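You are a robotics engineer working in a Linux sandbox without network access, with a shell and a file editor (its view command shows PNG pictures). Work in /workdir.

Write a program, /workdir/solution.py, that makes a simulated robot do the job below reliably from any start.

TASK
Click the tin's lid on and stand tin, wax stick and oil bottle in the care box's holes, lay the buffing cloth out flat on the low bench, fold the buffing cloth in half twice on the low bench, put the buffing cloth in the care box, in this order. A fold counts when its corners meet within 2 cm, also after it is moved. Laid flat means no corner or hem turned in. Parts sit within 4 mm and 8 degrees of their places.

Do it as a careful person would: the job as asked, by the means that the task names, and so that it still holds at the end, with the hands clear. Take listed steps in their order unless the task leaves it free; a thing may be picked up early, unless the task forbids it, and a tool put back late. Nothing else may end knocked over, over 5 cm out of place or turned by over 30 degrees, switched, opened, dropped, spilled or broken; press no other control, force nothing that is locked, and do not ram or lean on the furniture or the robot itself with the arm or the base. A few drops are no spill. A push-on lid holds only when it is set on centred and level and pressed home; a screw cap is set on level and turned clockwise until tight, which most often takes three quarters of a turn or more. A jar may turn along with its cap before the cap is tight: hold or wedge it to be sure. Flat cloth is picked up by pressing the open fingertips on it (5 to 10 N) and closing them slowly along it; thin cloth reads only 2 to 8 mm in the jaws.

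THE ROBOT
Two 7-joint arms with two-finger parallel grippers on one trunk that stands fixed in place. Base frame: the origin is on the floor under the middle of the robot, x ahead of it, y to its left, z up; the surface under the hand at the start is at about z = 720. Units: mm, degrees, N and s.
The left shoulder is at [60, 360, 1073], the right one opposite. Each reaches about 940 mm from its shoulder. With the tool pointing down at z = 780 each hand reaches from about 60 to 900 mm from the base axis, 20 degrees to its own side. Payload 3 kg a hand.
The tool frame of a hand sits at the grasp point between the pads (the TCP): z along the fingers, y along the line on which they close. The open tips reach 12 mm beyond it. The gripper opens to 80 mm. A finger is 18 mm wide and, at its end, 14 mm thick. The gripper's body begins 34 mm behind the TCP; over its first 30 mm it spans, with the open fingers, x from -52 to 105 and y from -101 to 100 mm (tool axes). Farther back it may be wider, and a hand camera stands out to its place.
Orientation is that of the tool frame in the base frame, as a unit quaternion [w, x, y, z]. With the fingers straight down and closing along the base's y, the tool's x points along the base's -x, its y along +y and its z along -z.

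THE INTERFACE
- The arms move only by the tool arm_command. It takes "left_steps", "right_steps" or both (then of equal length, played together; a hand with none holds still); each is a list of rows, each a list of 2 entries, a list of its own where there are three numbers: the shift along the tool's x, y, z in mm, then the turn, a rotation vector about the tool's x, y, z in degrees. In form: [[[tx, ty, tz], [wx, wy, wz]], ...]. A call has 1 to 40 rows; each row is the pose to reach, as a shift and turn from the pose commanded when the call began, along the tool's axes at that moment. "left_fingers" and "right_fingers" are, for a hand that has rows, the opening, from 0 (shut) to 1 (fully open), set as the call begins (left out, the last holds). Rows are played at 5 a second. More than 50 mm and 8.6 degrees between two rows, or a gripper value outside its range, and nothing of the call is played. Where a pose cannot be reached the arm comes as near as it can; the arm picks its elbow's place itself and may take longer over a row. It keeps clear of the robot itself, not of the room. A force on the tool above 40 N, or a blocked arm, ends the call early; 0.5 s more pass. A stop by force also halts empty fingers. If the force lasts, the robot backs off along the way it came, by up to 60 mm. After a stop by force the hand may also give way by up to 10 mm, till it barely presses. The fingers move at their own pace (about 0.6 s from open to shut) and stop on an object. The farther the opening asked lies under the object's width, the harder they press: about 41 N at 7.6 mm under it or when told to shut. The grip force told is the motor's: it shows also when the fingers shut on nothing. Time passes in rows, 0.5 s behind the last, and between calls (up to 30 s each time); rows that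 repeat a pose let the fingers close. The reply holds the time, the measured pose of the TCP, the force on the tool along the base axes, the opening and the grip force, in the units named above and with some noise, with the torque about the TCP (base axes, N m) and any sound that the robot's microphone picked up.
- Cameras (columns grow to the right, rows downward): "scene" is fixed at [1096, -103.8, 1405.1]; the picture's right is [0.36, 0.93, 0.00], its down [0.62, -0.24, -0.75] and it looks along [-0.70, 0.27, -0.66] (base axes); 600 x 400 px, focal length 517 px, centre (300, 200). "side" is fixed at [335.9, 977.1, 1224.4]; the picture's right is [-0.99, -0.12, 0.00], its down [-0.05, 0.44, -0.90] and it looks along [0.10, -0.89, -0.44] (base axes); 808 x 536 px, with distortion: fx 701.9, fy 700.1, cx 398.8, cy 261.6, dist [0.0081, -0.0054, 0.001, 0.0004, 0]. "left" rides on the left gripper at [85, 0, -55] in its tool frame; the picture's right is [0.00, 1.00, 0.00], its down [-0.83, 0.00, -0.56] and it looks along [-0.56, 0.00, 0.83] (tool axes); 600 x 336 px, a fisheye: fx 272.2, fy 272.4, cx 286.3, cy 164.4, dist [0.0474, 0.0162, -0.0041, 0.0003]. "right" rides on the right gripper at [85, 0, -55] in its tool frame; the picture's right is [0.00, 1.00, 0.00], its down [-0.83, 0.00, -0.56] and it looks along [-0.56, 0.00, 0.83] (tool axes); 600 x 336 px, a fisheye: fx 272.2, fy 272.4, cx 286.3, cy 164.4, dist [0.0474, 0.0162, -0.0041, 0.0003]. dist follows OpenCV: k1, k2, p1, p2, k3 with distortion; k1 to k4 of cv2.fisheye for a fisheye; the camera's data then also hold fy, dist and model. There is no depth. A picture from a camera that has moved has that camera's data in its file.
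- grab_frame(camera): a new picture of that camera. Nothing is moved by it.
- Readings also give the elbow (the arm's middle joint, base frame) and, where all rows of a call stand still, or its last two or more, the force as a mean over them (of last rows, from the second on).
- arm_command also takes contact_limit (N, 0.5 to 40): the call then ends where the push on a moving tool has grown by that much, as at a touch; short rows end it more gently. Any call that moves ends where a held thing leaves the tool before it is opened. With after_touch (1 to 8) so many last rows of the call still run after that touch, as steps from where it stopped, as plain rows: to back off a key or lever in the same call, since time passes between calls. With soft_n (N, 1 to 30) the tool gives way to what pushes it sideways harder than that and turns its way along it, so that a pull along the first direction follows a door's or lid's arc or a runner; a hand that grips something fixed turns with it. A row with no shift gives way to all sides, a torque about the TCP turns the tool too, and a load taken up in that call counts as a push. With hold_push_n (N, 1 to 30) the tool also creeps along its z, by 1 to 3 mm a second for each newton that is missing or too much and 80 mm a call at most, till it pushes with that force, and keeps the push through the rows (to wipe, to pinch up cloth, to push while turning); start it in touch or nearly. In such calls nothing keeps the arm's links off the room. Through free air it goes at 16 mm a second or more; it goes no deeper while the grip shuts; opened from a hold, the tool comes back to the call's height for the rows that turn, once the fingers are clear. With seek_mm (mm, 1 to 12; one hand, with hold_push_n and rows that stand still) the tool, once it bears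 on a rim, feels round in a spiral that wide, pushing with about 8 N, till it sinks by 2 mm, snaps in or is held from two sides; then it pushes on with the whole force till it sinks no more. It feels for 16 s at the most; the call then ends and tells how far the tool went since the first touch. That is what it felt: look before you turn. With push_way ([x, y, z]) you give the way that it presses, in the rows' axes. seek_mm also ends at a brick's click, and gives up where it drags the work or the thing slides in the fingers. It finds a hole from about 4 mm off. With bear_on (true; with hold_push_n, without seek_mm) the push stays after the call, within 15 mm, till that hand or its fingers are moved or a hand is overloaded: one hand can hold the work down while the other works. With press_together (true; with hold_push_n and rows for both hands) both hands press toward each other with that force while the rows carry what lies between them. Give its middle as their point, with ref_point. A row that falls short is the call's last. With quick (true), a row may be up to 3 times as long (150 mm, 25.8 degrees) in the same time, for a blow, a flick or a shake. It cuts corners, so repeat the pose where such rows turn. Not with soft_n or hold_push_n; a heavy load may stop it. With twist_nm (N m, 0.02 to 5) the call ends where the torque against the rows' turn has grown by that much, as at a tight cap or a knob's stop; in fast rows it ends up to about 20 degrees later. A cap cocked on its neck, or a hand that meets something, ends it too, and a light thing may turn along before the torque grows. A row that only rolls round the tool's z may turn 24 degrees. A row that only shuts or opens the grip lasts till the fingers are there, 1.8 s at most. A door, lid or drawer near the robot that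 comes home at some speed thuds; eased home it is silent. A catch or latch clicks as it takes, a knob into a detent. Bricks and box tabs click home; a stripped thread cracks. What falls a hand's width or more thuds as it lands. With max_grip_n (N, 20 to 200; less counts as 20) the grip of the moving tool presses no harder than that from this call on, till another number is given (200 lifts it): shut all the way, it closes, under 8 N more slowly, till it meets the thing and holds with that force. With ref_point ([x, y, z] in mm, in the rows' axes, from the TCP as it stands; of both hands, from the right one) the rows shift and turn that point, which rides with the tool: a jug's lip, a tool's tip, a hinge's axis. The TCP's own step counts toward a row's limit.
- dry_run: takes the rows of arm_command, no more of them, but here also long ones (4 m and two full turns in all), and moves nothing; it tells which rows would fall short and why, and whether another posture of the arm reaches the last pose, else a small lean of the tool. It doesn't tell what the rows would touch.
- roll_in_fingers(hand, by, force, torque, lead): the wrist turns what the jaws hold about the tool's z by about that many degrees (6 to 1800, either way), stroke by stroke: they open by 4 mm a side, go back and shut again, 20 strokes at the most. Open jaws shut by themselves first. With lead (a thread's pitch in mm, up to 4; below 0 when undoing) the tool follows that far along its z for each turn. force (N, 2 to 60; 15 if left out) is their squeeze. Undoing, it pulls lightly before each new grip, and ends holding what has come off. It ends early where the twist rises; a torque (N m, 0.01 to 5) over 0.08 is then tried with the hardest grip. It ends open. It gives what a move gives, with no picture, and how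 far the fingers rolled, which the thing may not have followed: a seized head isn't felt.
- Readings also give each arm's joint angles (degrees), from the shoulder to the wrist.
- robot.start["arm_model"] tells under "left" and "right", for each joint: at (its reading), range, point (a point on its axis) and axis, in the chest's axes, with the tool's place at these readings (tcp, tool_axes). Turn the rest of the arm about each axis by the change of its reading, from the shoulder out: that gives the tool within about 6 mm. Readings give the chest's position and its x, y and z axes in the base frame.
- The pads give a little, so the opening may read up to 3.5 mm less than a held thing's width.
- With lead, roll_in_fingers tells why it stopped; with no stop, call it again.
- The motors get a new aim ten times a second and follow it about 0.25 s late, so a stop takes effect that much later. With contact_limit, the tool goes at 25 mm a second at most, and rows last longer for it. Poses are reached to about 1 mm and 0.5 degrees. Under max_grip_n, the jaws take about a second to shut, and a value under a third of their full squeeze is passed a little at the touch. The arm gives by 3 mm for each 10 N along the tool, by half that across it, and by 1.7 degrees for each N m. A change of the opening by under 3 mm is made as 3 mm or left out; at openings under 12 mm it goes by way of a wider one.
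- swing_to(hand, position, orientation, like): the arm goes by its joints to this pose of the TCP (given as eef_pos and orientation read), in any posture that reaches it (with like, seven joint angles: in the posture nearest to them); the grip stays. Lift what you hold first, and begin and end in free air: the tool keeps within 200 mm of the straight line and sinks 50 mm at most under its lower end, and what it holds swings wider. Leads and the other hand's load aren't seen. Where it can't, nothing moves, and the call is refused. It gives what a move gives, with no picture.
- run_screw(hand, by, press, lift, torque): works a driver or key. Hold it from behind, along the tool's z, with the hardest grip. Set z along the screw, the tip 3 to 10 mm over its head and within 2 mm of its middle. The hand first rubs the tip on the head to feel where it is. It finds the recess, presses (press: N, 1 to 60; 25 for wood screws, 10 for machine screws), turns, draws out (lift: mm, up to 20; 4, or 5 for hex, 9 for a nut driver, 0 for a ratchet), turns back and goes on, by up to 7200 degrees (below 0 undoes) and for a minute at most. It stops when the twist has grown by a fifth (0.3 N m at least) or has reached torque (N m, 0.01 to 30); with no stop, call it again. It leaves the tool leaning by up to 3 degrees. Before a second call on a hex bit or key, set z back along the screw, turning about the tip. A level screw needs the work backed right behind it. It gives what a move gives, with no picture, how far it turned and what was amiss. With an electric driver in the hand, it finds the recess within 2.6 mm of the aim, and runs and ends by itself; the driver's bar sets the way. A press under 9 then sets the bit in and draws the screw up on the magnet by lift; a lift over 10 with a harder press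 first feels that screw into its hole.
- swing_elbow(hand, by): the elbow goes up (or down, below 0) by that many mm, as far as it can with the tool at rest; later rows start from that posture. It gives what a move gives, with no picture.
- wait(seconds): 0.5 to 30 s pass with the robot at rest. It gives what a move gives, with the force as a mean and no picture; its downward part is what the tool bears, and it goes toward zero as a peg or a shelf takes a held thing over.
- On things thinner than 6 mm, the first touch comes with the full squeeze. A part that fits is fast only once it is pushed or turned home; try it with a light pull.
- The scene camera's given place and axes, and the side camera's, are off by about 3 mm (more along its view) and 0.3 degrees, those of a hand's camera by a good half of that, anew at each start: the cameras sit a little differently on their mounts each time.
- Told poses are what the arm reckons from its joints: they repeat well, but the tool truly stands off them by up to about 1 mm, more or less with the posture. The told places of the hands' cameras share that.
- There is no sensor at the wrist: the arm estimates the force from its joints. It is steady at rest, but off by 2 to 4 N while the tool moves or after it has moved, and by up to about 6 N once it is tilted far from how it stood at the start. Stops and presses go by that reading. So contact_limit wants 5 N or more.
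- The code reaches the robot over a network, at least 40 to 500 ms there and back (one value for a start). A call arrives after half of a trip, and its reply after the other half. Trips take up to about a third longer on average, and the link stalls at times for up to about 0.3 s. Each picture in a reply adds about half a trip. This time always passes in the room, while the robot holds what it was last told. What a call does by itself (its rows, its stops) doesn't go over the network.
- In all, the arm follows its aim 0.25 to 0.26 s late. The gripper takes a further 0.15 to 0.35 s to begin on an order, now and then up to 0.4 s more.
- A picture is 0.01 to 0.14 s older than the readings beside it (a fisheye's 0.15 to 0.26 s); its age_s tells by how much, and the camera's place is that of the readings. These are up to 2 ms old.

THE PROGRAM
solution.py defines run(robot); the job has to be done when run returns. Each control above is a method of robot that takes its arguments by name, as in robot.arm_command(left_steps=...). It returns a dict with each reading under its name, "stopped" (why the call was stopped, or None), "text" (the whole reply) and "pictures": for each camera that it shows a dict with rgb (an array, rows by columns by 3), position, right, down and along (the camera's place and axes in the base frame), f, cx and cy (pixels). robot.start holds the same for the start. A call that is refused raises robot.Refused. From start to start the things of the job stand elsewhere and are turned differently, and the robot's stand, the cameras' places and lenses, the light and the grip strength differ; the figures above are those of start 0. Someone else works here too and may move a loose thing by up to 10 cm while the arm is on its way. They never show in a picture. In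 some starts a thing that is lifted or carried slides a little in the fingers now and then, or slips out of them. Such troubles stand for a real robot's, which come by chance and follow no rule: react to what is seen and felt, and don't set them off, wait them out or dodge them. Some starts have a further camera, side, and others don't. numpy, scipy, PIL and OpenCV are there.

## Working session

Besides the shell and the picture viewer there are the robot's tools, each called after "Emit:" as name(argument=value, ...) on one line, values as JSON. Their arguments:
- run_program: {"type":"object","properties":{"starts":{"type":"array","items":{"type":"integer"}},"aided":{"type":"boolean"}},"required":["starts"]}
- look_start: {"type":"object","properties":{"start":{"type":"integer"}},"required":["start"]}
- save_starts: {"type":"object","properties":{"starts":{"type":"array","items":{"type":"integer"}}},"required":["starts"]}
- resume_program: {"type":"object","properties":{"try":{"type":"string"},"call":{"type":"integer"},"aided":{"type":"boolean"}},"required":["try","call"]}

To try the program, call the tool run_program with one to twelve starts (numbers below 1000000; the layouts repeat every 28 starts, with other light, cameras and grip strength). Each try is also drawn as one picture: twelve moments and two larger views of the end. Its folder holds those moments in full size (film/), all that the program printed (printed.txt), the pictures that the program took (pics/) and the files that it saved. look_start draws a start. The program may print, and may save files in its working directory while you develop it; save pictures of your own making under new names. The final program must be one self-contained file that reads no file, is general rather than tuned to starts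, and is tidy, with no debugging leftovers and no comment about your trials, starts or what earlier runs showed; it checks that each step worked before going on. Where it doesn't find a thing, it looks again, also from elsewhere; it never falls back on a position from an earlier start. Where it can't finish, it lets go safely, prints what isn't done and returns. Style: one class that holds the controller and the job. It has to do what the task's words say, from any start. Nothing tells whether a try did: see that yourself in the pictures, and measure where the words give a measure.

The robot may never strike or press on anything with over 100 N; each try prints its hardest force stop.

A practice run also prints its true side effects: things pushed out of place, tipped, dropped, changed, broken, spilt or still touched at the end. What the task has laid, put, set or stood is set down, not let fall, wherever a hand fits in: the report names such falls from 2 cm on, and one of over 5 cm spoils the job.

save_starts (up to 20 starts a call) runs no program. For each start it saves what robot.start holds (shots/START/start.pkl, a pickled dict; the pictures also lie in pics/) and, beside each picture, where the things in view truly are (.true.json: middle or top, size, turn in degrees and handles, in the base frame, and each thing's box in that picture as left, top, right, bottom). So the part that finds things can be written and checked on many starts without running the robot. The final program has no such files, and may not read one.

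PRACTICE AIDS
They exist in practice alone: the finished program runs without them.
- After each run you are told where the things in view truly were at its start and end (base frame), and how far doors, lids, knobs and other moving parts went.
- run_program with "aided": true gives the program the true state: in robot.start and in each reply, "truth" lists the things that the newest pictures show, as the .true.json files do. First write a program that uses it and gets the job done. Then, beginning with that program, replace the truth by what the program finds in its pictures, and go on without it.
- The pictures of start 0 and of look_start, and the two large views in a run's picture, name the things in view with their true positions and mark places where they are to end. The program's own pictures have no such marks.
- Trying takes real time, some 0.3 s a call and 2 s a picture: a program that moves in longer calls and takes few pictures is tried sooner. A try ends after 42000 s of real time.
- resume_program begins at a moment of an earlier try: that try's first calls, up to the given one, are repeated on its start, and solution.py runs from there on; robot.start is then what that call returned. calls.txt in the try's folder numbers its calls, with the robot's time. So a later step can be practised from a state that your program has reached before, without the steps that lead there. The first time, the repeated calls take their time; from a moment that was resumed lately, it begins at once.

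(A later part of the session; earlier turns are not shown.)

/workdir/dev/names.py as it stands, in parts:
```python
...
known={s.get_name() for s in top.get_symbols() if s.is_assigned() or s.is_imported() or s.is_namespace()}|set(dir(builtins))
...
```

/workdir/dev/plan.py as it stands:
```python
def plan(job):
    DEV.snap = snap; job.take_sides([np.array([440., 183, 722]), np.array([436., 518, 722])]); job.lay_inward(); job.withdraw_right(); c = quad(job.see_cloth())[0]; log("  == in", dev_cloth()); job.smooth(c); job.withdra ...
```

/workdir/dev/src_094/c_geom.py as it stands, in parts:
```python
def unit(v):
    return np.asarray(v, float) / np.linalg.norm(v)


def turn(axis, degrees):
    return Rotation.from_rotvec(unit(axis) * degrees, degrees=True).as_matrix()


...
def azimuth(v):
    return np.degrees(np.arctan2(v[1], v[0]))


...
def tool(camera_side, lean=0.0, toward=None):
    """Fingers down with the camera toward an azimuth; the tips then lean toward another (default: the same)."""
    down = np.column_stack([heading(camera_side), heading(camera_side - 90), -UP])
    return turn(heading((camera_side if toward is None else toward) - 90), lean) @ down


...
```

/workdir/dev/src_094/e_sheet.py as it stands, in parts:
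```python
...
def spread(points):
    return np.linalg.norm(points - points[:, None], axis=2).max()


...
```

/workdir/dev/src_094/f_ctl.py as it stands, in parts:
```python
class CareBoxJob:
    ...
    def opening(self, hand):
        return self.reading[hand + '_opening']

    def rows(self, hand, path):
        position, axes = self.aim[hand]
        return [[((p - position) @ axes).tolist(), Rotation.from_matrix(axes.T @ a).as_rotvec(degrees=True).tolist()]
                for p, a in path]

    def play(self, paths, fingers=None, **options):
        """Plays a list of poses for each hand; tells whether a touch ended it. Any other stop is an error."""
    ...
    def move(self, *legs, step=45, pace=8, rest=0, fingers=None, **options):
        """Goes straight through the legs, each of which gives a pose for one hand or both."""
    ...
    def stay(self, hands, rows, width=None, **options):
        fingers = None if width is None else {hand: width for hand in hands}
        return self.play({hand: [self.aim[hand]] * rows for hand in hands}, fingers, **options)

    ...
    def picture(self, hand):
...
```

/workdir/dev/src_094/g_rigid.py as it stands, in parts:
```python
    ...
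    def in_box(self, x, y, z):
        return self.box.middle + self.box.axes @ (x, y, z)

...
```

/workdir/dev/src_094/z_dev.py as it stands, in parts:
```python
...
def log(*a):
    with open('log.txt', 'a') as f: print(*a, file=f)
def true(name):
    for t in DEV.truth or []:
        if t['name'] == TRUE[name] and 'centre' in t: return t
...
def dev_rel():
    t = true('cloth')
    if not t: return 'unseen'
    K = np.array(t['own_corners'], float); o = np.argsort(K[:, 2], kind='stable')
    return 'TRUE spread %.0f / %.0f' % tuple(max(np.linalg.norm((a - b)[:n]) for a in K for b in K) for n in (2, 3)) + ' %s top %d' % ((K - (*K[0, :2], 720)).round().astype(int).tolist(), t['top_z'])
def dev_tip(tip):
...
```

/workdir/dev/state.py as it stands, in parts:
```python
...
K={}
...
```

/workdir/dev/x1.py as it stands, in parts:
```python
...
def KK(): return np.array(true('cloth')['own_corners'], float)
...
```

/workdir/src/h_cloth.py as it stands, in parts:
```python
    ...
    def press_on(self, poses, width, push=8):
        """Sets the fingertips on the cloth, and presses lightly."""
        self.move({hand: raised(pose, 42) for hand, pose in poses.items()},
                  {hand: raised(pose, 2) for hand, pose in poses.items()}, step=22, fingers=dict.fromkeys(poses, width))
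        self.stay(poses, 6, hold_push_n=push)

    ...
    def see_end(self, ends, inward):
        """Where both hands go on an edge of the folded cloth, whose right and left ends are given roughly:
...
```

```bash
cd /workdir; for d in runs/094_*; do echo "--- $d"; grep -E "^  == (folded 175|stack|spine|hanging|down|boxed|over)|^ERROR" $d/log.txt | sed -e 's/TRUE spread/T/' | grep -B0 -E "==|corners|plies|evenly|short" | cut -c1-190 | sed -e 's/\.0//g'; done | head -190
```

```text
--- runs/094_start280
  == over T 18 / 33 [[0, 0, 28], [0, -7, 25], [13, -13, 1], [15, 0, 3]] top 755 [615. 398. 723.]
  == folded 175 [177. 180. 174. 173.] stray 5 T 16 / 18 [[0, 0, 8], [-8, -4, 8], [-11, -12, 1], [-9, 1, 2]] top 744
  == stack 12 [[0, 0], [10, 1], [12, -1], [10, 1]] [615. 396.] T 16 / 18 [[0, 0, 8], [-8, -4, 8], [-11, -12, 1], [-9, 1, 2]] top 744 [[628, 398, 728], [620, 394, 728], [617
  == spine [4.2, 3.8] T 16 / 16 [[0, 0, 7], [-16, 1, 8], [-7, -3, 1], [-5, 5, 4]] top 759 [[633, 393, 727], [617, 394, 728], [626, 390, 721], [628, 398, 724]]
  == hanging [4.2, 3.8] T 20 / 33 [[0, 0, 143], [-2, -2, 160], [-17, -7, 131], [-4, 8, 146]] top 1037
  == down T 23 / 23 [[0, 0, 29], [-15, -2, 31], [4, -3, 24], [-10, 15, 27]] top 782
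  == folded 175 [171. 164. 181. 172.] stray 13 T 22 / 22 [[0, 0, 29], [-15, -1, 32], [3, -2, 24], [-11, 15, 27]] top 773
  == stack 24.9 [[0, 0], [4, 14], [19, -6], [4, 14]] [567. -24.] T 22 / 22 [[0, 0, 29], [-15, -1, 32], [3, -2, 24], [-11, 15, 27]] top 773 [[584, -25, 749], [569, -26, 752], 
ERROR the corners of the cloth do not meet
  == over T 21 / 36 [[0, 0, 20], [17, 3, 1], [20, 6, 3], [2, 7, 33]] top 753 [608. 407. 723.]
  == folded 175 [177. 179. 179. 171.] stray 7 T 11 / 11 [[0, 0, 9], [-1, -3, 1], [2, 0, 3], [6, 5, 3]] top 736
  == stack 4.4 [[0, 0], [1, 3], [1, 3], [-1, 4]] [615. 407.] T 11 / 11 [[0, 0, 9], [-1, -3, 1], [2, 0, 3], [6, 5, 3]] top 736 [[612, 407, 729], [611, 404, 721], [614, 407, 72
  == spine [3.8, 3.2] T 40 / 41 [[0, 0, 1], [29, -20, 1], [33, -18, 3], [36, -18, 7]] top 750 [[596, 412, 721], [625, 392, 721], [629, 394, 723], [632, 394, 727]]
  == hanging [3.8, 3.2] T 29 / 56 [[0, 0, 175], [-21, -20, 127], [-17, -13, 128], [2, -28, 129]] top 1032
  == down T 49 / 49 [[0, 0, 24], [37, -19, 24], [39, -14, 26], [40, -28, 32]] top 774
  == folded 175 [167. 183. 175. 173.] stray 16 T 48 / 49 [[0, 0, 24], [35, -21, 24], [37, -15, 26], [38, -30, 32]] top 762
ERROR the cloth is not folded evenly
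ERROR an arm fell short
--- runs/094_start282
  == over T 23 / 27 [[0, 0, 22], [-7, -11, 14], [16, -7, 1], [9, -5, 12]] top 752 [532. 468. 723.]
  == folded 175 [181. 175. 162. 176.] stray 13 T 24 / 27 [[0, 0, 8], [-23, -7, 21], [-12, -5, 1], [-15, -1, 6]] top 748
  == stack 28.7 [[0, 0], [10, 27], [11, 26], [10, 27]] [534. 447.] T 24 / 27 [[0, 0, 8], [-23, -7, 21], [-12, -5, 1], [-15, -1, 6]] top 748 [[545, 474, 728], [522, 467, 741],
  == stack 28.5 [[0, 0], [11, 26], [11, 26], [8, 27]] [534. 448.] T 24 / 27 [[0, 0, 8], [-23, -7, 21], [-12, -5, 1], [-15, -1, 6]] top 748 [[545, 474, 728], [522, 467, 741], 
ERROR the corners of the cloth do not meet
--- runs/094_start283
  == over T 16 / 26 [[0, 0, 25], [0, -10, 23], [11, -2, 1], [9, 3, 9]] top 752 [583. 428. 723.]
  == folded 175 [178. 176. 165. 173.] stray 7 T 16 / 16 [[0, 0, 7], [-7, -9, 9], [-9, 0, 1], [-11, 6, 8]] top 746
  == stack 14.2 [[0, 0], [5, 7], [6, 6], [-6, 13]] [585. 423.] T 16 / 16 [[0, 0, 7], [-7, -9, 9], [-9, 0, 1], [-11, 6, 8]] top 746 [[591, 431, 727], [584, 422, 729], [582, 43
  == spine [4, 3] T 33 / 33 [[0, 0, 5], [-32, 6, 9], [-9, 8, 1], [-11, 11, 12]] top 752 [[605, 426, 725], [573, 432, 729], [596, 434, 721], [594, 437, 732]]
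  == hanging [3.8, 3] T 19 / 41 [[0, 0, 127], [3, 16, 160], [-15, 9, 124], [-2, 9, 128]] top 1031
  == down T 35 / 35 [[0, 0, 29], [-32, 14, 31], [-5, 12, 24], [-5, 11, 35]] top 775
  == folded 175 [171. 179. 173. 173.] stray 6 T 34 / 35 [[0, 0, 28], [-31, 15, 31], [-4, 13, 24], [-5, 11, 35]] top 762
  == stack 36.5 [[0, 0], [27, -4], [32, -17], [27, -4]] [568.  26.] T 34 / 35 [[0, 0, 28], [-31, 15, 31], [-4, 13, 24], [-5, 11, 35]] top 762 [[601, 9, 748], [570, 24, 751], 
ERROR the corners of the cloth do not meet
--
  == over T 21 / 36 [[0, 0, 20], [1, 2, 31], [21, 3, 3], [21, 2, 1]] top 751 [586. 452. 723.]
  == folded 175 [175. 178. 175. 170.] stray 5 T 11 / 15 [[0, 0, 14], [10, 4, 4], [4, 1, 3], [4, 0, 1]] top 737
  == stack 19.6 [[0, 0], [8, 18], [9, 17], [8, 18]] [591. 436.] T 11 / 15 [[0, 0, 14], [10, 4, 4], [4, 1, 3], [4, 0, 1]] top 737 [[590, 451, 734], [600, 455, 724], [594, 452,
  == stack 20 [[0, 0], [9, 17], [9, 17], [8, 18]] [591. 436.] T 11 / 15 [[0, 0, 14], [10, 4, 4], [4, 1, 3], [4, 0, 1]] top 737 [[590, 451, 734], [600, 455, 724], [594, 452,
ERROR the corners of the cloth do not meet
--- runs/094_start284
  == over T 12 / 29 [[0, 0, 2], [-8, -4, 29], [-10, -6, 21], [-3, 0, 1]] top 753 [616. 389. 723.]
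  == folded 175 [178. 176. 169. 172.] stray 5 T 15 / 15 [[0, 0, 2], [13, -1, 1], [5, -6, 6], [-2, 0, 1]] top 741
  == stack 8.2 [[0, 0], [5, 6], [6, 5], [5, 6]] [618. 384.] T 15 / 15 [[0, 0, 2], [13, -1, 1], [5, -6, 6], [-2, 0, 1]] top 741 [[611, 391, 722], [624, 390, 721], [616, 385, 7
  == spine [4.1, 2.6] T 16 / 17 [[0, 0, 2], [8, 0, 3], [-8, -2, 7], [-2, 0, 1]] top 760 [[620, 398, 722], [628, 398, 723], [612, 396, 727], [618, 398, 721]]
  == hanging [4.1, 2.6] T 37 / 43 [[0, 0, 142], [19, -8, 142], [21, -7, 163], [-16, -5, 141]] top 1039
  == down T 18 / 18 [[0, 0, 26], [4, -9, 28], [-14, -9, 31], [0, 0, 24]] top 781
  == folded 175 [169. 172. 181. 163.] stray 11 T 18 / 18 [[0, 0, 26], [5, -9, 26], [-13, -8, 30], [0, 0, 24]] top 764
  == stack 18 [[0, 0], [14, 7], [18, -2], [12, 8]] [523. -19.] T 18 / 18 [[0, 0, 26], [5, -9, 26], [-13, -8, 30], [0, 0, 24]] top 764 [[536, -12, 746], [541, -21, 746], [52
  == stack 16.7 [[0, 0], [12, 7], [17, -2], [11, 8]] [544. -19.] T 18 / 18 [[0, 0, 25], [5, -9, 26], [-13, -8, 30], [0, 1, 24]] top 763 [[555, -13, 745], [560, -22, 746], [54
  == stack 12.3 [[0, 0], [8, 10], [9, 8], [8, 10]] [550. -21.] T 14 / 16 [[0, 0, 26], [2, -9, 26], [-11, -9, 32], [0, 0, 24]] top 763 [[559, -13, 746], [561, -22, 746], [548,
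  == stack 10.8 [[0, 0], [6, 9], [7, 8], [4, 10]] [553. -21.] T 12 / 14 [[0, 0, 26], [2, -10, 26], [-8, -9, 32], [0, 0, 24]] top 763 [[559, -13, 746], [561, -23, 746], [551, 
  == boxed
--- runs/094_start285
  == over T 197 / 197 [[0, 0, 24], [-98, -161, 10], [11, -3, 1], [9, 4, 7]] top 760 [626. 295. 723.]
  == folded 175 [178. 178. 164. 181.] stray 12 T 209 / 209 [[0, 0, 1], [-120, -171, 9], [-10, -13, 1], [-12, -6, 2]] top 747
  == stack 4.1 [[0, 0], [-1, -3], [0, -4], [-1, -3]] [633. 307.] T 209 / 209 [[0, 0, 1], [-120, -171, 9], [-10, -13, 1], [-12, -6, 2]] top 747 [[635, 305, 721], [515, 134, 72
  == spine [5, 2.7] T 208 / 208 [[0, 0, 5], [-93, -186, 10], [1, -16, 1], [-2, -8, 3]] top 758 [[630, 324, 725], [537, 138, 730], [631, 308, 721], [628, 316, 723]]
  == hanging [4.8, 2.5] T 158 / 198 [[0, 0, 147], [-17, -157, 266], [-22, -23, 126], [-10, -3, 143]] top 1040
  == down T 198 / 198 [[0, 0, 30], [-116, -161, 29], [14, -21, 28], [2, -5, 28]] top 780
  == folded 175 [174. 173. 187. 175.] stray 14 T 203 / 203 [[0, 0, 30], [-116, -166, 33], [13, -21, 27], [1, -5, 28]] top 768
  == stack 27.5 [[0, 0], [-1, 9], [13, -14], [-2, 9]] [ 533. -122.] T 203 / 203 [[0, 0, 30], [-116, -166, 33], [13, -21, 27], [1, -5, 28]] top 768 [[534, -112, 750], [418, -2
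ERROR the corners of the cloth do not meet
--- runs/094_start286
  == over T 16 / 30 [[0, 0, 27], [-1, -9, 24], [10, -10, 1], [12, 0, 5]] top 753 [632. 347. 723.]
  == folded 175 [181. 177. 167. 175.] stray 9 T 13 / 15 [[0, 0, 8], [-7, -4, 8], [-11, -7, 1], [-9, 3, 2]] top 743
  == stack 9.6 [[0, 0], [8, 0], [9, -1], [8, 0]] [633. 344.] T 13 / 15 [[0, 0, 8], [-7, -4, 8], [-11, -7, 1], [-9, 3, 2]] top 743 [[642, 345, 728], [635, 341, 728], [631, 338
  == spine [4.7, 3.2] T 16 / 16 [[0, 0, 9], [-16, 0, 8], [-7, -7, 1], [-5, 3, 4]] top 758 [[646, 351, 729], [630, 351, 728], [639, 344, 721], [641, 354, 724]]
  == hanging [4.7, 3.2] T 17 / 25 [[0, 0, 141], [-2, 4, 161], [-16, 1, 141], [-3, 12, 143]] top 1037
  == down T 18 / 18 [[0, 0, 31], [-18, 2, 31], [-6, 8, 24], [-5, 14, 28]] top 780
  == folded 175 [169. 170. 177. 173.] stray 9 T 17 / 17 [[0, 0, 31], [-17, 3, 31], [-7, 9, 24], [-5, 15, 27]] top 763
  == stack 17.5 [[0, 0], [13, 11], [14, 10], [13, 11]] [573. -78.] T 17 / 17 [[0, 0, 31], [-17, 3, 31], [-7, 9, 24], [-5, 15, 27]] top 763 [[591, -81, 751], [574, -78, 751], 
  == stack 17 [[0, 0], [13, 11], [14, 10], [13, 11]] [593. -80.] T 18 / 18 [[0, 0, 31], [-17, 3, 31], [-7, 9, 24], [-4, 15, 27]] top 762 [[610, -83, 751], [593, -80, 751], 
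  == stack 15.3 [[0, 0], [11, 11], [12, 8], [11, 11]] [600. -82.] T 16 / 17 [[0, 0, 34], [-12, 2, 32], [-4, 8, 24], [-1, 14, 27]] top 762 [[612, -84, 754], [600, -82, 752], [
  == stack 14.7 [[0, 0], [8, 12], [9, 12], [8, 12]] [603. -84.] T 14 / 16 [[0, 0, 35], [-9, 2, 32], [-3, 9, 24], [-1, 14, 28]] top 762 [[612, -85, 755], [603, -83, 752], [609
  == stack 11.9 [[0, 0], [5, 11], [6, 10], [4, 11]] [606. -83.] T 14 / 16 [[0, 0, 35], [-8, 2, 33], [-3, 8, 24], [-1, 14, 28]] top 762 [[612, -85, 755], [604, -83, 753], [609
  == boxed
  == over T 15 / 26 [[0, 0, 16], [15, -3, 1], [14, -3, 4], [10, 2, 26]] top 748 [639. 344. 723.]
  == folded 175 [179. 176. 172. 177.] stray 6 T 10 / 11 [[0, 0, 5], [4, -5, 1], [2, -5, 3], [10, 1, 1]] top 735
  == stack 8.2 [[0, 0], [8, 3], [8, 3], [8, 3]] [638. 348.] T 10 / 11 [[0, 0, 5], [4, -5, 1], [2, -5, 3], [10, 1, 1]] top 735 [[635, 352, 725], [639, 347, 721], [637, 347, 72
  == spine [12.6, 11.2] T 18 / 19 [[0, 0, 4], [13, -10, 1], [12, -10, 3], [18, -4, 1]] top 752 [[637, 361, 724], [650, 351, 721], [649, 351, 723], [655, 357, 721]]
  == hanging [12.6, 11.2] T 29 / 51 [[0, 0, 167], [-27, -11, 125], [-21, 2, 144], [-16, -4, 142]] top 1032
  == down T 32 / 33 [[0, 0, 27], [27, -18, 34], [14, 4, 24], [20, -6, 26]] top 775
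  == folded 175 [174. 167. 178. 176.] stray 14 T 32 / 33 [[0, 0, 28], [27, -18, 34], [14, 4, 24], [20, -6, 26]] top 772
  == stack 33.7 [[0, 0], [13, 5], [27, -21], [13, 5]] [574. -73.] T 32 / 33 [[0, 0, 28], [27, -18, 34], [14, 4, 24], [20, -6, 26]] top 772 [[572, -71, 748], [599, -89, 754], 
ERROR the corners of the cloth do not meet
--- runs/094_start288
ERROR an arm fell short
ERROR an arm fell short
--- runs/094_start289
  == over T 34 / 43 [[0, 0, 1], [-22, 2, 30], [-24, -1, 21], [-17, -29, 1]] top 750 [537. 488. 723.]
  == folded 175 [179. 173. 173. 175.] stray 7 T 33 / 33 [[0, 0, 1], [-4, 1, 1], [-11, 1, 9], [-14, -30, 1]] top 735
  == stack 13.5 [[0, 0], [12, -6], [12, -6], [8, -3]] [533. 491.] T 33 / 33 [[0, 0, 1], [-4, 1, 1], [-11, 1, 9], [-14, -30, 1]] top 735 [[546, 487, 721], [542, 488, 721], [53
  == spine [11.3, 3.4] T 33 / 33 [[0, 0, 1], [-4, 1, 3], [-16, 1, 8], [-10, -31, 1]] top 751 [[551, 502, 721], [547, 503, 723], [535, 503, 728], [541, 471, 721]]
  == hanging [11.4, 3.4] T 116 / 153 [[0, 0, 62], [22, -1, 85], [41, 109, 162], [2, 65, 123]] top 1028
ERROR an arm fell short
ERROR an arm fell short
ERROR (drop) an arm fell short
ERROR an arm fell short
--- runs/094_start291
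  == over T 17 / 31 [[0, 0, 1], [-12, -8, 27], [-11, 9, 26], [-7, 8, 1]] top 757 [629. 345. 723.]
  == folded 175 [175. 192. 170. 182.] stray 7 T 28 / 29 [[0, 0, 1], [6, 3, 7], [21, 9, 10], [-7, 9, 1]] top 745
  == stack 21.6 [[0, 0], [21, 3], [22, 1], [19, 4]] [629. 351.] T 28 / 29 [[0, 0, 1], [6, 3, 7], [21, 9, 10], [-7, 9, 1]] top 745 [[628, 345, 721], [634, 348, 727], [649, 354
  == stack 22.3 [[0, 0], [22, 2], [22, 2], [21, 4]] [629. 351.] T 28 / 29 [[0, 0, 1], [6, 3, 7], [21, 9, 10], [-7, 9, 1]] top 745 [[628, 345, 721], [634, 348, 727], [649, 354
ERROR the corners of the cloth do not meet
--- runs/094_start297
  == over T 17 / 40 [[0, 0, 38], [-5, -7, 28], [7, -13, 1], [4, 4, 3]] top 762 [627. 272. 723.]
  == folded 175 [177. 180. 157. 178.] stray 14 T 25 / 25 [[0, 0, 1], [-13, -7, 6], [-18, -17, 1], [-22, 0, 1]] top 744
  == stack 17.1 [[0, 0], [16, 6], [16, 6], [15, 7]] [628. 268.] T 25 / 25 [[0, 0, 1], [-13, -7, 6], [-18, -17, 1], [-22, 0, 1]] top 744 [[645, 277, 721], [632, 270, 726], [62
  == stack 16 [[0, 0], [15, 6], [15, 5], [12, 7]] [630. 268.] T 25 / 25 [[0, 0, 1], [-13, -7, 6], [-18, -17, 1], [-22, 0, 1]] top 744 [[645, 277, 721], [632, 270, 726], [62
ERROR the corners of the cloth do not meet
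--- runs/094_start299
  == over T 26 / 37 [[0, 0, 3], [-25, 6, 30], [-26, 3, 17], [-4, -5, 1]] top 750 [634. 358. 723.]
  == folded 175 [177. 173. 179. 168.] stray 8 T 11 / 12 [[0, 0, 3], [2, 5, 3], [-9, 3, 7], [-3, -5, 1]] top 737
  == stack 10.1 [[0, 0], [9, 5], [9, 4], [6, 6]] [638. 357.] T 11 / 12 [[0, 0, 3], [2, 5, 3], [-9, 3, 7], [-3, -5, 1]] top 737 [[645, 357, 723], [647, 362, 723], [636, 360, 7
  == spine [4.4, 3.1] T 21 / 21 [[0, 0, 3], [0, 2, 4], [-20, 5, 6], [-3, -5, 1]] top 755 [[654, 362, 723], [654, 364, 724], [634, 367, 726], [651, 357, 721]]
  == hanging [4.4, 3.1] T 30 / 49 [[0, 0, 141], [16, -15, 144], [18, -9, 165], [-9, -21, 126]] top 1035
  == down T 35 / 35 [[0, 0, 24], [3, -14, 26], [-17, -8, 29], [15, -23, 28]] top 778
  == folded 175 [171. 168. 177. 175.] stray 14 T 38 / 38 [[0, 0, 24], [1, -12, 26], [-20, -7, 29], [15, -21, 28]] top 770
  == stack 34.3 [[0, 0], [16, 8], [32, -13], [15, 8]] [511. -69.] T 38 / 38 [[0, 0, 24], [1, -12, 26], [-20, -7, 29], [15, -21, 28]] top 770 [[527, -61, 744], [528, -73, 746]
ERROR the corners of the cloth do not meet
--- runs/094_start304
  == over T 18 / 38 [[0, 0, 2], [-6, -9, 1], [-18, 1, 24], [-17, 2, 36]] top 756 [611. 402. 723.]
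  == folded 175 [182. 176. 172. 179.] stray 7 T 20 / 20 [[0, 0, 2], [-5, -9, 1], [1, -2, 9], [10, 4, 3]] top 741
  == stack 14.8 [[0, 0], [10, 11], [10, 11], [9, 12]] [616. 393.] T 20 / 20 [[0, 0, 2], [-5, -9, 1], [1, -2, 9], [10, 4, 3]] top 741 [[615, 401, 722], [610, 392, 721], [616, 
  == spine [6.3, 3.4] T 19 / 19 [[0, 0, 3], [-5, -10, 1], [-12, 1, 7], [7, 1, 4]] top 759 [[625, 407, 723], [620, 397, 721], [613, 408, 727], [632, 408, 724]]
  == hanging [4.2, 3.4] T 41 / 48 [[0, 0, 141], [-6, -13, 142], [34, -2, 166], [26, -4, 141]] top 1040
  == down T 20 / 20 [[0, 0, 26], [-2, -9, 24], [-16, -4, 30], [4, -6, 30]] top 782
  == folded 175 [176. 177. 173. 175.] stray 6 T 19 / 19 [[0, 0, 26], [-2, -9, 24], [-15, -4, 31], [4, -7, 31]] top 765
  == stack 18.9 [[0, 0], [16, 6], [19, -0], [15, 7]] [524. -31.] T 19 / 19 [[0, 0, 26], [-2, -9, 24], [-15, -4, 31], [4, -7, 31]] top 765 [[538, -24, 746], [536, -33, 744], [
  == stack 18.9 [[0, 0], [15, 6], [19, -1], [14, 7]] [542. -32.] T 19 / 19 [[0, 0, 26], [-2, -9, 24], [-15, -4, 30], [4, -7, 30]] top 764 [[556, -25, 746], [554, -34, 744], [
  == stack 12.8 [[0, 0], [11, 7], [11, 7], [10, 7]] [551. -35.] T 13 / 18 [[0, 0, 26], [-1, -9, 24], [-12, -5, 38], [0, -6, 30]] top 764 [[561, -27, 746], [560, -36, 744], [5
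  == stack 11.3 [[0, 0], [8, 8], [8, 8], [7, 9]] [554. -37.] T 11 / 17 [[0, 0, 25], [-1, -9, 24], [-10, -5, 38], [0, -6, 30]] top 762 [[561, -28, 745], [560, -37, 744], [551,
  == boxed
  == over T 13 / 32 [[0, 0, 24], [8, -1, 1], [11, 7, 3], [1, 5, 32]] top 756 [613. 398. 723.]
  == folded 175 [182. 175. 171. 178.] stray 7 T 21 / 21 [[0, 0, 9], [-9, -1, 1], [-7, 6, 3], [8, 11, 1]] top 742
  == stack 8.7 [[0, 0], [6, 7], [6, 7], [3, 8]] [619. 399.] T 21 / 21 [[0, 0, 9], [-9, -1, 1], [-7, 6, 3], [8, 11, 1]] top 742 [[617, 395, 729], [608, 394, 721], [610, 401, 7
  == spine [5.2, 2.7] T 21 / 21 [[0, 0, 10], [-2, -6, 1], [0, 2, 3], [14, 7, 1]] top 756 [[612, 409, 730], [610, 403, 721], [612, 411, 723], [626, 416, 721]]
  == hanging [5.2, 2.7] T 35 / 50 [[0, 0, 166], [-26, -24, 131], [-19, -12, 154], [-5, -2, 143]] top 1036
  == down T 46 / 46 [[0, 0, 31], [15, -38, 24], [-4, 4, 27], [20, 0, 24]] top 781
  == folded 175 [175. 170. 168. 179.] stray 7 T 44 / 45 [[0, 0, 31], [12, -37, 24], [-5, 4, 28], [19, 0, 24]] top 770
  == stack 16.8 [[0, 0], [16, 5], [16, 5], [16, 5]] [524. -15.] T 44 / 45 [[0, 0, 31], [12, -37, 24], [-5, 4, 28], [19, 0, 24]] top 770 [[520, -10, 751], [532, -47, 744], [51
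  == stack 19.1 [[0, 0], [16, 9], [17, 9], [15, 10]] [542. -20.] T 45 / 45 [[0, 0, 31], [10, -37, 24], [-6, 5, 28], [18, 0, 24]] top 774 [[540, -11, 751], [550, -48, 744], [5
  == stack 18.8 [[0, 0], [10, 2], [11, 1], [-6, 9]] [551. -15.] T 44 / 44 [[0, 0, 38], [10, -36, 24], [-4, 6, 28], [13, -2, 24]] top 776 [[548, -12, 758], [558, -48, 744], [5
  == stack 15.9 [[0, 0], [-3, 11], [9, 1], [-3, 11]] [553. -19.] T 43 / 43 [[0, 0, 42], [9, -34, 24], [-4, 7, 28], [9, -3, 24]] top 776 [[552, -15, 762], [561, -49, 744], [54
  == stack 17 [[0, 0], [-4, 8], [6, -4], [-5, 8]] [556. -16.] T 42 / 42 [[0, 0, 43], [6, -34, 24], [-3, 7, 29], [6, -4, 24]] top 776 [[555, -16, 763], [561, -50, 744], [552
ERROR the corners of the cloth do not meet
```

```bash
cd /workdir; cat src/e_sheet.py | sed -n 60,121p; cat dev/xr.sh; cat dev/x1.py 2>/dev/null | head -40; cat dev/state.py | head -50
```

```text
    light = np.log(picture['rgb'][..., 1:].sum(2, dtype=np.float32) + 5) - 3 * (evidence(picture, 'cloth') < 0)
    inside, slope, back = np.meshgrid(np.arange(-12, 40, 0.5), np.linspace(-0.15, 0.15, 9), np.arange(22, 62), indexing='ij')
    points, ways = [], []
    for side in (-45, 45):
        out, along = heading(toward + side), -heading(toward - side)
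        lines = tip + back[..., None] * along - (inside + slope * (back - 40))[..., None] * out
        within, beyond = (sample(light.astype(np.float32), project(picture, (lines + by * out).reshape(len(lines), -1, 3)))
                          for by in (-2, 2))
        steps = np.clip(within - beyond, -0.1, 0.25).reshape(back.shape)
        found = np.flatnonzero(np.minimum(steps, 0.1).mean(2).max(1) > EDGE)
        first = max(found[-1] - 8, 0) if len(found) else 24
        k, j = np.unravel_index(steps[first:first + 9].mean(2).argmax(), (9, 9))
        points.append(lines[first + k, j, 0])
        ways.append(unit(lines[first + k, j, -1] - points[-1]))
    return meeting(np.array(points), np.array(ways))[0]


def ply_corners(picture, point, toward):
    """The corners of a stack's plies, the uppermost first. Those under it make steps in the outline."""
    outline = cloth_outline([picture], point, 70, 0.5, point[2])
    tip = outline[np.argmax(outline @ heading(toward))]
    near = outline[np.linalg.norm(outline - tip, axis=1) < 45]
    return np.array([top_corner(picture, tip, toward), tip,
                     *(near[np.argmax(near @ heading(toward + side))] for side in (-28, 28))])


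def spread(points):
    return np.linalg.norm(points - points[:, None], axis=2).max()


def quad(outline):
    """The four corners of a sheet (near right, near left, far left, far right), and how far its hems stray."""
    yaw = wrap(cv2.minAreaRect(outline[:, :2].astype(np.float32))[2], 90)
    corners = np.array([outline[np.argmax(outline @ heading(yaw + side))] for side in (225, 135, 45, 315)])
    polygon = corners[:, :2].astype(np.float32)
    return corners, max(abs(cv2.pointPolygonTest(polygon, (float(x), float(y)), True)) for x, y, _ in outline[::3])


def sides(corners):
    """Lengths of the near, left, far and right sides."""
    return np.linalg.norm(np.roll(corners, -1, 0) - corners, axis=1)


def taut(hang, travel):
    """The way down that keeps a hanging cloth taut, level at first and steep at last: height over the end, distance to it."""
    return [(t * (hang + 15), t * t * travel) for t in np.linspace(1, 0, 7)]


def lowest_sight(picture):
    """The line of sight to the lowest tip of the hanging cloth."""
    pixels = largest_patch(evidence(picture, 'cloth') > 0)
    matrix = np.array([[picture['f'], 0, picture['cx']], [0, picture['fy'], picture['cy']], [0, 0, 1]])
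    flat = cv2.fisheye.undistortPoints(pixels[None].astype(float), matrix, np.array(picture['dist'], float))[0]
    sights = flat @ np.array([picture['right'], picture['down']]) + picture['along']
    return unit(sights[np.argmin(sights[:, 2] / np.hypot(sights[:, 0], sights[:, 1]))])


def meeting(origins, sights):
    """The point nearest to some lines, and how far it is off them."""
    across = np.eye(3) - np.einsum('ij,ik->ijk', sights, sights)
    point = np.linalg.solve(across.sum(0), np.einsum('ijk,ik->j', across, origins))
    return point, np.linalg.norm(np.einsum('ijk,ik->ij', across, point - origins), axis=1).max()
#!/bin/bash
cd /workdir; for d in $(ls -d runs/* | tail -${1:-1}); do echo $d; grep -E -A${2:-0} "  == |FATAL|ERROR" $d/log.txt | grep -v '^--' | sed -e 's/TRUE spread//' -e 's/  == //' | cut -c1-150; done

def snap(job, note, hands=('left',)):
    for hand in hands: job.picture(hand)
    log('  == %s' % note, [job.opening(h) for h in SHOULDER], dev_rel(), '#%d' % DEV.n)
def run(robot):
    job, s = resumed(robot)
    try: plan(job)
    except Exception: log('FATAL', traceback.format_exc()[-700:])
def KK(): return np.array(true('cloth')['own_corners'], float)
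def limit(s):
    def enough():
        if time.time() - DEV.t > s: raise TimeoutError('time')
    DEV.enough = enough
def packet(job):
    job.picture('left'); return job.see_folded(at(KK().mean(0) - (80, 80, 0), BENCH + 5), 175)
def strip(job):
    job.picture('left'); return job.see_folded(at(KK().mean(0) - (0, 85, 0), BENCH + 3), CLOTH)
"""Writes dev/known.py: what the program knew in earlier tries, for resumed experiments."""
import re,sys,glob,pickle,numpy as np
K={}
for d in sorted(glob.glob('/workdir/runs/*_start*')):
    if int(d.split('/')[-1][:3])<11: continue
    try: L=open(d+'/log.txt').read()
    except OSError: continue
    b=re.findall(r'^box \[(.*?)\] (\S+) camera \[(.*?)\]',L,re.M)
    if not b: continue
    white={}
    for f in sorted(glob.glob(d+'/p*.pkl')):
        x=pickle.load(open(f,'rb')); h='left' if np.linalg.norm(np.array(x['pic']['position'])-x['last']['left_eef_pos'])<115 else 'right'
        white[h]=np.round(x['white'],4).tolist()
        if len(white)==2: break
    K[int(d.split('start')[1])]=dict(box=[float(v) for v in b[-1][0].split()],yaw=float(b[-1][1]),cam=np.sum([[float(v) for v in e[2].split()] for e in b],0).round(2).tolist(),white=white)
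open('/workdir/dev/known.py','w').write('\nKNOWN = '+repr(K)+'''
def resumed(robot):
    import os, re
    s = int(re.search(r'start(\\d+)', os.getcwd()).group(1)); k = KNOWN[s]
    job = CareBoxJob.__new__(CareBoxJob)
    job.robot, job.reading = robot, robot.start
    if 'left_eef_pos' not in robot.start: job.reading = robot.wait(seconds=0.5)
    job.aim = {h: job.pose(h) for h in SHOULDER}
    job.white = {h: np.array(k['white'].get(h, k['white']['left']), np.float32) for h in SHOULDER}
    job.camera_error = {'left': np.array(k['cam']), 'right': np.zeros(2)}
    job.box = SimpleNamespace(middle=np.array(k['box']), axes=turn(UP, k['yaw'])); job.bench = at(job.box.middle, BENCH)
    job.things = {n: SimpleNamespace(middle=job.seat(n), axes=job.box.axes) for n in HOLES}
    job.load, job.sounds, job.lid_on = None, '', True
    DEV.cloth = 1
    return job, s
''')
print(list(K))
```

```bash
cd /workdir; for d in runs/094_*; do awk -v d=$d '/^  #/{last=$1" "$3} /t=/{t=$3} /== spine/{print d, last, t}' $d/log.txt; done; awk '/#258 /,/#282 /' runs/094_start280/log.txt | cut -c1-210; sed -n '255,275p' runs/094_start280/calls.txt | cut -c1-120; grep -c . dev/known.py; python - <<'E'
import re
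s=open('/workdir/dev/known.py').read()
print('280:' in s, '286:' in s, '284:' in s)
E
```

```text
runs/094_start280 #267 left t=527.3
runs/094_start280 #521 left t=1062.0
runs/094_start283 #350 left t=604.0
runs/094_start284 #760 left t=1243.1
runs/094_start285 #273 left t=498.2
runs/094_start286 #277 left t=560.4
runs/094_start286 #523 left t=1087.3
runs/094_start289 #471 left t=907.0
runs/094_start299 #700 left t=1260.1
runs/094_start304 #390 left t=727.2
runs/094_start304 #616 left t=1155.9
  #258 r t=513.8 rt=1925 n=1 swing at [502. 185. 898.] err [0.1 0.  0.2] 0.3 F [ 2. -1.  2.] op 35.8 J [56, 35, -7, 97, 16, 42, -52]  
  #259 l t=516.7 rt=1929 n=7  at [481. 377. 828.] err [ 0.  -0.   0.3] 0.2 F [ 1. -0. -1.] op 70.1 J [-19, 12, 16, 145, -6, 34, -86]  
  #259 r t=516.7 rt=1929 n=7  at [483. 235. 828.] err [-0.  -0.2  0.1] 0.4 F [ 1. -0.  2.] op 69.8 J [58, 46, -5, 89, 16, 38, -49]  
  #260 picture left see_edge 
     cloth [[628, 398, 728], [620, 394, 728], [617, 386, 721], [619, 399, 722]] top 744.0 open 0.25
    corner [446. 387.] angle 93 [1.2 8.8]
    end [446. 387. 726.] edge [446. 367. 726.] [[628, 398, 728], [620, 394, 728], [617, 386, 721], [619, 399, 722]]
  #261 picture right see_edge 
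     cloth [[628, 398, 728], [620, 394, 728], [617, 386, 721], [619, 399, 722]] top 744.0 open 0.25
    corner [457. 223.] angle 87 [4.6 3.4]
    end [457. 223. 726.] edge [453. 231. 726.] [[628, 398, 728], [620, 394, 728], [617, 386, 721], [619, 399, 722]]
  #262 l t=519.4 rt=1937 n=5  at [464. 368. 742.] err [-0.1  0.2  0.5] 0.5 F [ 0.  0. -2.] op 48.0 J [-6, 25, 0, 152, -22, 0, -71]  
  #262 r t=519.4 rt=1937 n=5  at [471. 230. 743.] err [-0.4 -0.2  0.9] 0.3 F [2. 1. 1.] op 47.7 J [60, 54, -5, 90, 16, 27, -50]  
  #263 l t=521.3 rt=1950 n=6 hold_p at [465. 369. 734.] err [ 0.6  1.  -7.5] 0.3 F [-1.  1. 10.] op 47.7 J [-4, 27, -1, 151, -22, -2, -71]  
  #263 r t=521.3 rt=1950 n=6 hold_p at [472. 232. 736.] err [ 0.6  1.3 -5.6] 0.4 F [-0. -1.  9.] op 48.0 J [59, 55, -5, 88, 16, 27, -50]  
  #264 l t=522.9 rt=1961 n=4 hold_p at [465. 369. 734.] err [0. 0. 0.] 0.2 F [-1.  1.  8.] op 47.7 J [-4, 27, -1, 151, -22, -2, -71]  
  #264 r t=522.9 rt=1961 n=4 hold_p at [472. 232. 736.] err [ 0.   0.  -0.1] 0.2 F [-1. -1. 10.] op 48.0 J [59, 55, -5, 88, 16, 27, -50]  
  #265 l t=525.9 rt=1992 n=4 hold_p at [485. 369. 736.] err [ 0.1 -1.   1.2] 0.2 F [-3. -4.  6.] op 4.2 J [-6, 28, 0, 148, -22, 1, -71]  
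  #265 r t=525.9 rt=1992 n=4 hold_p at [491. 235. 736.] err [-0.8  2.1  0.3] 0.5 F [-3.  3.  8.] op 3.8 J [58, 57, -5, 84, 16, 29, -50]  
  #266 l t=527.3 rt=2007 n=3  at [484. 368. 742.] err [-0.9 -0.5 -3.1] 0.1 F [ 0. -3. -2.] op 4.2 J [-7, 26, 1, 149, -22, 2, -71]  
  #266 r t=527.3 rt=2007 n=3  at [492. 233. 741.] err [ 0.4 -1.3 -4.2] 0.2 F [0. 3. 2.] op 3.8 J [58, 56, -5, 85, 16, 29, -50]  
  #267 picture left lift_packet 
     cloth [[633, 393, 727], [617, 394, 728], [626, 390, 721], [628, 398, 724]] top 759.0 open 0.22
  == spine [4.2, 3.8] TRUE spread 16 / 16 [[0, 0, 7], [-16, 1, 8], [-7, -3, 1], [-5, 5, 4]] top 759 [[633, 393, 727], [617, 394, 728], [626, 390, 721], [628, 398, 724]]
  #268 l t=531.3 rt=2050 n=14  at [ 573.  374. 1018.] err [ 0.7 -0.5 -1.1] 0.1 F [ 0. -5. -4.] op 4.2 J [-30, -9, 28, 141, 17, 33, -102]  
  #268 r t=531.3 rt=2050 n=14  at [ 578.  236. 1019.] err [-1.1  1.4 -0.6] 0.4 F [1. 6. 1.] op 3.8 J [57, 37, -11, 80, 9, 43, -51]  
  #269 l t=535.1 rt=2082 n=15  at [ 634.  -54. 1021.] err [ 0.8 -0.3 -0.9] 0.2 F [ 0. -5. -3.] op 4.2 J [3, 29, 39, 98, -31, 48, -36]  
  #269 r t=535.1 rt=2082 n=15  at [ 634. -191. 1022.] err [0.4 1.6 0.6] 0.7 F [2. 5. 2.] op 3.8 J [32, 5, -16, 126, 22, 33, -94]  
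  #270 l t=536.4 rt=2091 n=1 elbow at [ 634.  -53. 1021.] err [ 0.3 -0.2 -0.1] 0.2 F [ 1. -5. -3.] op 4.2 J [10, 26, 31, 98, -25, 46, -39]  {'left hand out of reach, approached as far as the arm can': 'row 1'}
  #271 picture left put_in_box 
     cloth [[656, -33, 863], [654, -35, 880], [639, -40, 851], [652, -25, 866]] top 1037.0 open 0.07
  == hanging [4.2, 3.8] TRUE spread 20 / 33 [[0, 0, 143], [-2, -2, 160], [-17, -7, 131], [-4, 8, 146]] top 1037
  #272 l t=542.2 rt=2144 n=23  at [440. -54. 767.] err [ 0.9 -0.9  3.7] 0.5 F [ 3. -7.  4.] op 4.5 J [17, 37, 26, 124, -33, 22, -22]  
  #272 r t=542.2 rt=2144 n=23  at [ 440. -192.  764.] err [1.4 0.5 1.2] 0.4 F [1. 7. 3.] op 3.8 J [26, 22, 3, 146, 69, 13, -130]  
  #273 picture left put_in_box 
     cloth [[584, -25, 749], [569, -27, 751], [588, -28, 744], [574, -10, 747]] top 782.0 open 0.24
  == down TRUE spread 23 / 23 [[0, 0, 29], [-15, -2, 31], [4, -3, 24], [-10, 15, 27]] top 782
  #274 l t=545.5 rt=2174 n=2  at [440. -55. 769.] err [ 0.7 -1.3  2.4] 0.2 F [ 2.  1. -2.] op 24.3 J [17, 37, 26, 124, -33, 22, -22]  
  #274 r t=545.5 rt=2174 n=2  at [ 440. -191.  764.] err [1.5 1.1 1.8] 0.4 F [ 2. -0.  2.] op 24.0 J [26, 22, 3, 146, 69, 13, -130]  
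  #275 l t=547.1 rt=2186 n=4  at [422. -50. 775.] err [-0.2  4.7 -5.8] 0.6 F [ 0. -1. -3.] op 24.3 J [17, 35, 27, 127, -32, 21, -21]  
  #275 r t=547.1 rt=2186 n=4  at [ 422. -193.  775.] err [ 0.1 -2.3 -1.1] 0.1 F [ 2. -0.  1.] op 24.0 J [26, 18, 4, 150, 70, 12, -130]  
  #276 l t=548.5 rt=2193 n=3  at [422. -50. 835.] err [-0.1  0.  -0.3] 0.0 F [ 1.  0. -2.] op 24.3 J [11, 27, 35, 129, -25, 27, -26]  
  #276 r t=548.5 rt=2193 n=3  at [ 422. -194.  835.] err [ 0.3 -0.3 -0.6] 0.2 F [1. 1. 1.] op 24.0 J [29, 5, -2, 156, 50, 18, -111]  
  #277 l t=550.6 rt=2196 n=3  at [422. -49. 945.] err [ 0.   0.6 -0.1] 0.0 F [ 0. -1. -2.] op 24.3 J [1, 12, 47, 129, -8, 39, -37]  
  #277 r t=550.6 rt=2196 n=3  at [ 424. -192.  945.] err [ 1.7  1.6 -0.4] 0.2 F [2. 1. 3.] op 24.0 J [25, -15, -3, 158, 24, 34, -88]  
  #278 r t=552.6 rt=2199 n=2  at [ 423. -193.  951.] err [-0.6 -0.8  0.8] 0.0 F [ 2. -0.  1.] op 24.0 J [25, -16, -3, 158, 23, 34, -87]  
  #279 r t=555.3 rt=2204 n=1 swing at [ 400. -600. 1101.] err [-0.3  0.1  0.8] 0.3 F [1. 1. 0.] op 24.0 J [-34, -24, -2, 139, 0, 65, -35]  
  #280 l t=558.0 rt=2208 n=6  at [ 498. -146.  987.] err [-0.2  0.2  0.8] 0.5 F [ 1.  2. -2.] op 80.0 J [32, 44, 33, 70, -34, 94, -24]  
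  #281 picture left overlook 
     cloth [[584, -25, 749], [569, -26, 752], [587, -27, 744], [573, -10, 747]] top 773.0 open 0.26
  #282 l t=559.7 rt=2212 n=1 elbow at [ 498. -146.  987.] err [-0.2  0.3  0.6] 0.5 F [-0.  0. -2.] op 80.0 J [36, 42, 26, 71, -29, 92, -26]  {'left hand out of reach, approached as far as the arm can': 'row 1'}
255 505.6 s arm_command
256 505.9 s grab_frame
257 509.5 s swing_to
258 513.8 s swing_to
259 516.7 s arm_command
260 517.0 s grab_frame
261 517.4 s grab_frame
262 519.4 s arm_command
263 521.3 s arm_command
264 522.9 s arm_command
265 525.9 s arm_command
266 527.3 s arm_command
267 527.6 s grab_frame
268 531.3 s arm_command
269 535.1 s arm_command
270 536.4 s swing_elbow
271 536.7 s grab_frame
272 542.2 s arm_command
273 542.5 s grab_frame
274 545.5 s arm_command
275 547.1 s arm_command
15
False False False
```

```bash
cd /workdir; cat dev/xb.sh; cat dev/t_pack2.py | head -60; cat src/c_geom2.py
```

```text
#!/bin/bash
# xb.sh 'python body of plan(job)'
cd /workdir; printf 'def plan(job):\n    %s\n' "$1" > dev/plan.py; dev/build.sh dev/known.py dev/x1.py dev/plan.py
import sys; sys.path.insert(0,'dev'); sys.path.insert(0,'.')
from kin import L, Rr
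import solution as S, numpy as np
J=S.CareBoxJob; way=np.array([1.,0,0]); UP=S.UP
def segd(a,b,c,d):
    t=np.linspace(0,1,12)[:,None]; return np.linalg.norm((a+t*(b-a))[:,None]-(c+t*(d-c))[None],axis=2).min()
for bx,by in ((500,-180),(450,-180),(500,-130),(450,-130),(500,-80),(450,-80),(500,-30),(450,-30),(500,20),(450,20)):
    fe=by+292; far=60+np.sqrt(825**2-(fe+14+360)**2); far=min(far,(far+560)/2,620); span=143; y=fe+10+8+span/2
    end=np.array([far+5,y,720.]); mid=np.array([far+5-175+19,y,725.])
    legs=[J.abreast(S.at((end[0]-200,y),925),span,way,-10)]+[J.abreast(end+a*UP-b*way,span,way,r) for a,b,r in S.OVER]+[J.abreast(end-7*way+23*UP,span,way,-7)]
    n0=len(legs)
    legs+=[J.abreast(mid+13*way+90*UP,140,way,0),J.abreast(mid,span,way,3.5)]+[J.abreast(mid+o*way+h*UP,span,way,r,a) for o,h,r,a in ((45, 35, 5, 0), (70, 110, 10, 2), (95, 200, 12, 5), (110, 280, 15, 5))]
    n1=len(legs)
    legs+=[J.abreast(np.array([bx+x,by-42.,z]),span,way,r,5) for x,z,r in S.DRAW]
    ext={h:[round(S.extension(h,l[h])) for l in legs] for h in ('left','right')}
    q={}; gap=1e9; worst=[]
    for h,A in (('left',L),('right',Rr)):
        p=legs[0][h]; reach=S.azimuth(p[0][:2]-S.SHOULDER[h]); roll=S.twist(h,*p)[1]-180-reach; sg=1 if h=='right' else -1
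        q[h]=A.ik(*p,[sg*reach,20,0,110,0,60,-sg*roll])[0]
    for k,l in enumerate(legs[1:],1):
        P={}
        for h,A in (('left',L),('right',Rr)):
            q[h]=A.move(q[h],*l[h],verbose=False); f=A.fk(q[h]); e=np.linalg.norm(f[0]-l[h][0]); P[h]=f[2]
            if e>1: worst.append((k,h[0],round(e)))
        gap=min(gap,min(segd(P['left'][i],P['left'][i+1],P['right'][k],P['right'][k+1]) for i in (3,4,5) for k in (3,4,5)))
    print((bx,by),'far %.0f'%far,'L',min(ext['left']),max(ext['left'][n1:]),'R fold',max(ext['right'][:n0]),'lift',max(ext['right'][n0:n1]),'box',min(ext['right'][n1:]),worst,'gap %.0f'%gap)


def twist(hand, position, axes):
    """Splits a tool's turn into its lean (a rotation vector) and its camera's azimuth, unwound as the wrist needs."""
    normal = np.cross(-UP, axes[:, 2])
    lean = normal / max(np.linalg.norm(normal), 1e-9) * np.degrees(np.arccos(np.clip(-axes[2, 2], -1, 1)))
    side = azimuth(Rotation.from_rotvec(-lean, degrees=True).apply(axes[:, 0]))
    middle = wrist_middle(hand, position)
    return lean, middle + wrap(side - middle)


def wrist_middle(hand, position):
    """The camera's azimuth with the last joint in the middle of its range."""
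    return azimuth(position[:2] - SHOULDER[hand]) + (135 if hand == 'left' else 225)


def extension(hand, pose):
    """How far the wrist stands from the shoulder; the arm works well from about 230 to 710 mm."""
    back = pose[0] - 207 * pose[1][:, 2] - at(SHOULDER[hand], 1073)
    along = back @ pose[1][:, 2]
    return np.hypot(along, np.linalg.norm(back - along * pose[1][:, 2]) - 88)


def at_ease(hand, pose):
    return 230 < extension(hand, pose) < 712 and abs(twist(hand, *pose)[1] - wrist_middle(hand, pose[0])) < 150


def rows_needed(hand, start, end, step, pace):
    (lean0, side0), (lean1, side1) = twist(hand, *start), twist(hand, *end)
    degrees = np.linalg.norm(lean1 - lean0) + abs(side1 - side0)
    return max(1, int(np.ceil(max(np.linalg.norm(end[0] - start[0]) / step, degrees / pace))))


def between(hand, start, end, count):
    (lean0, side0), (lean1, side1) = twist(hand, *start), twist(hand, *end)
    return [(start[0] + t * (end[0] - start[0]),
             Rotation.from_rotvec(lean0 + t * (lean1 - lean0), degrees=True).as_matrix()
             @ tool(side0 + t * (side1 - side0))) for t in np.arange(1, count + 1) / count]


def raised(pose, by):
    return pose[0] + by * UP, pose[1]


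def hand_gap(pose, opening, points):
    """The least distance between some points and the hand, which is taken as a few boxes."""
    half = opening / 2
    boxes = np.array([[(-23, 0, -100), (23, 101, -34)], [(-52, 0, -84), (-22, 17, -44)],
                      [(72, 0, -85), (112, 22, -47)], [(-55, 0, -280), (55, 55, -100)],
                      [(-9, half, -12), (9, half + 14, 12)], [(-11, half, -34), (11, half + 27, -12)]])
    local = (points - pose[0]) @ pose[1]
    local[:, 1] = abs(local[:, 1])
    beyond = np.maximum(np.maximum(boxes[:, :1] - local, local - boxes[:, 1:]), 0)
    return np.linalg.norm(beyond, axis=2).min()
```

```bash
cd /workdir; sed -i "s|glob.glob('/workdir/runs/\*_start\*')|glob.glob('/workdir/runs/094_start*')|" dev/state.py; timeout 100 python dev/state.py
cat > dev/x2.py <<'E'

def both(middle, span, way, roll, splay=(5, 15)):
    across = np.cross(UP, way)
    def pose(side, s):
        axes = turn(-across, roll) @ tool(azimuth(side), -s)
        return middle + span / 2 * side - 12 * axes[:, 2], axes
    return {'left': pose(across, splay[0]), 'right': pose(-across, splay[1])}
def plies(job, note):
    job.picture('left'); K = KK()[ORDER]
    log('  == %s' % note, [job.opening(h) for h in SHOULDER], 'spread %.0f' % spread(K), 'B,2,3,T', (K - (*K[1, :2], 720)).round().astype(int).tolist(), 'at', K[1, :2].round(), 'top', true('cloth')['top_z'], 't', job.reading['clock'])
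    return spread(K)
ORDER = [2, 3, 0, 1]
def trial(job, W=48, beside=5, roll=3.5, push=12, rows=(10, 25, 40, 55, 70), grip=None, splay=(5, 15), inset=0, limit=24, ends=((457, 223, 726), (446, 387, 726))):
    ends = np.array(ends, float); way = np.cross(unit(ends[1] - ends[0]), UP)
    MARGIN['left'] += inset
    edge, span, way = job.see_end(ends, way)
    middle = edge + (W / 2 - beside) * way + 2 * UP
    job.press_on(both(middle, span, way, roll, splay), W, push)
    job.stay(SHOULDER, 3, hold_push_n=push)
    plies(job, 'pressed')
    more = {'max_grip_n': grip} if grip else {}
    job.play({hand: [(position + onward * way, axes) for onward in rows] for hand, (position, axes) in job.aim.items()},
             dict.fromkeys(SHOULDER, 0), hold_push_n=push, **more)
    plies(job, 'shut')
    middle = middle + rows[-1] * way
    job.move(both(middle + 14 * UP, span, way, roll, splay), step=9, rest=1, fingers=dict.fromkeys(SHOULDER, 0))
    s = plies(job, 'spine')
    job.move(*(both(middle + o * way + h * UP, span, way, r, splay) for o, h, r in ((22, 35, 5), (47, 110, 10), (72, 200, 12), (80, 280, 15))), step=25, rest=1)
    plies(job, 'lifted')
    if s > limit: return
    way = job.box.axes[:, 0]
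    legs = [both(job.in_box(x, -42, z), span, way, r, splay) for x, z, r in DRAW]
    job.move(legs[0], step=35, rest=2)
    plies(job, 'hanging')
    job.move(*legs[1:], step=20, rest=1)
    plies(job, 'down')
E
cat > dev/xb.sh <<'E'
#!/bin/bash
# xb.sh 'python body of plan(job)'
cd /workdir; printf 'def plan(job):\n    %s\n' "$1" > dev/plan.py; dev/build.sh dev/known.py dev/x1.py dev/x2.py dev/plan.py
E
dev/xb.sh 'trial(job)'; python dev/names.py; grep -n "def in_box" -A4 src/g_rigid.py
```

```text
[280, 282, 283, 284, 285, 286, 288, 289, 291, 297, 299, 304]
missing attrs set() unused methods set()
unused globals {'packet', 'snap', 'run', 'strip', 'limit'}
4:    def in_box(self, x, y, z):
5-        return self.box.middle + self.box.axes @ (x, y, z)
6-
7-    def seat(self, name):
8-        return self.in_box(*HOLES[name][:2], FLOOR + height(name) / 2)
```

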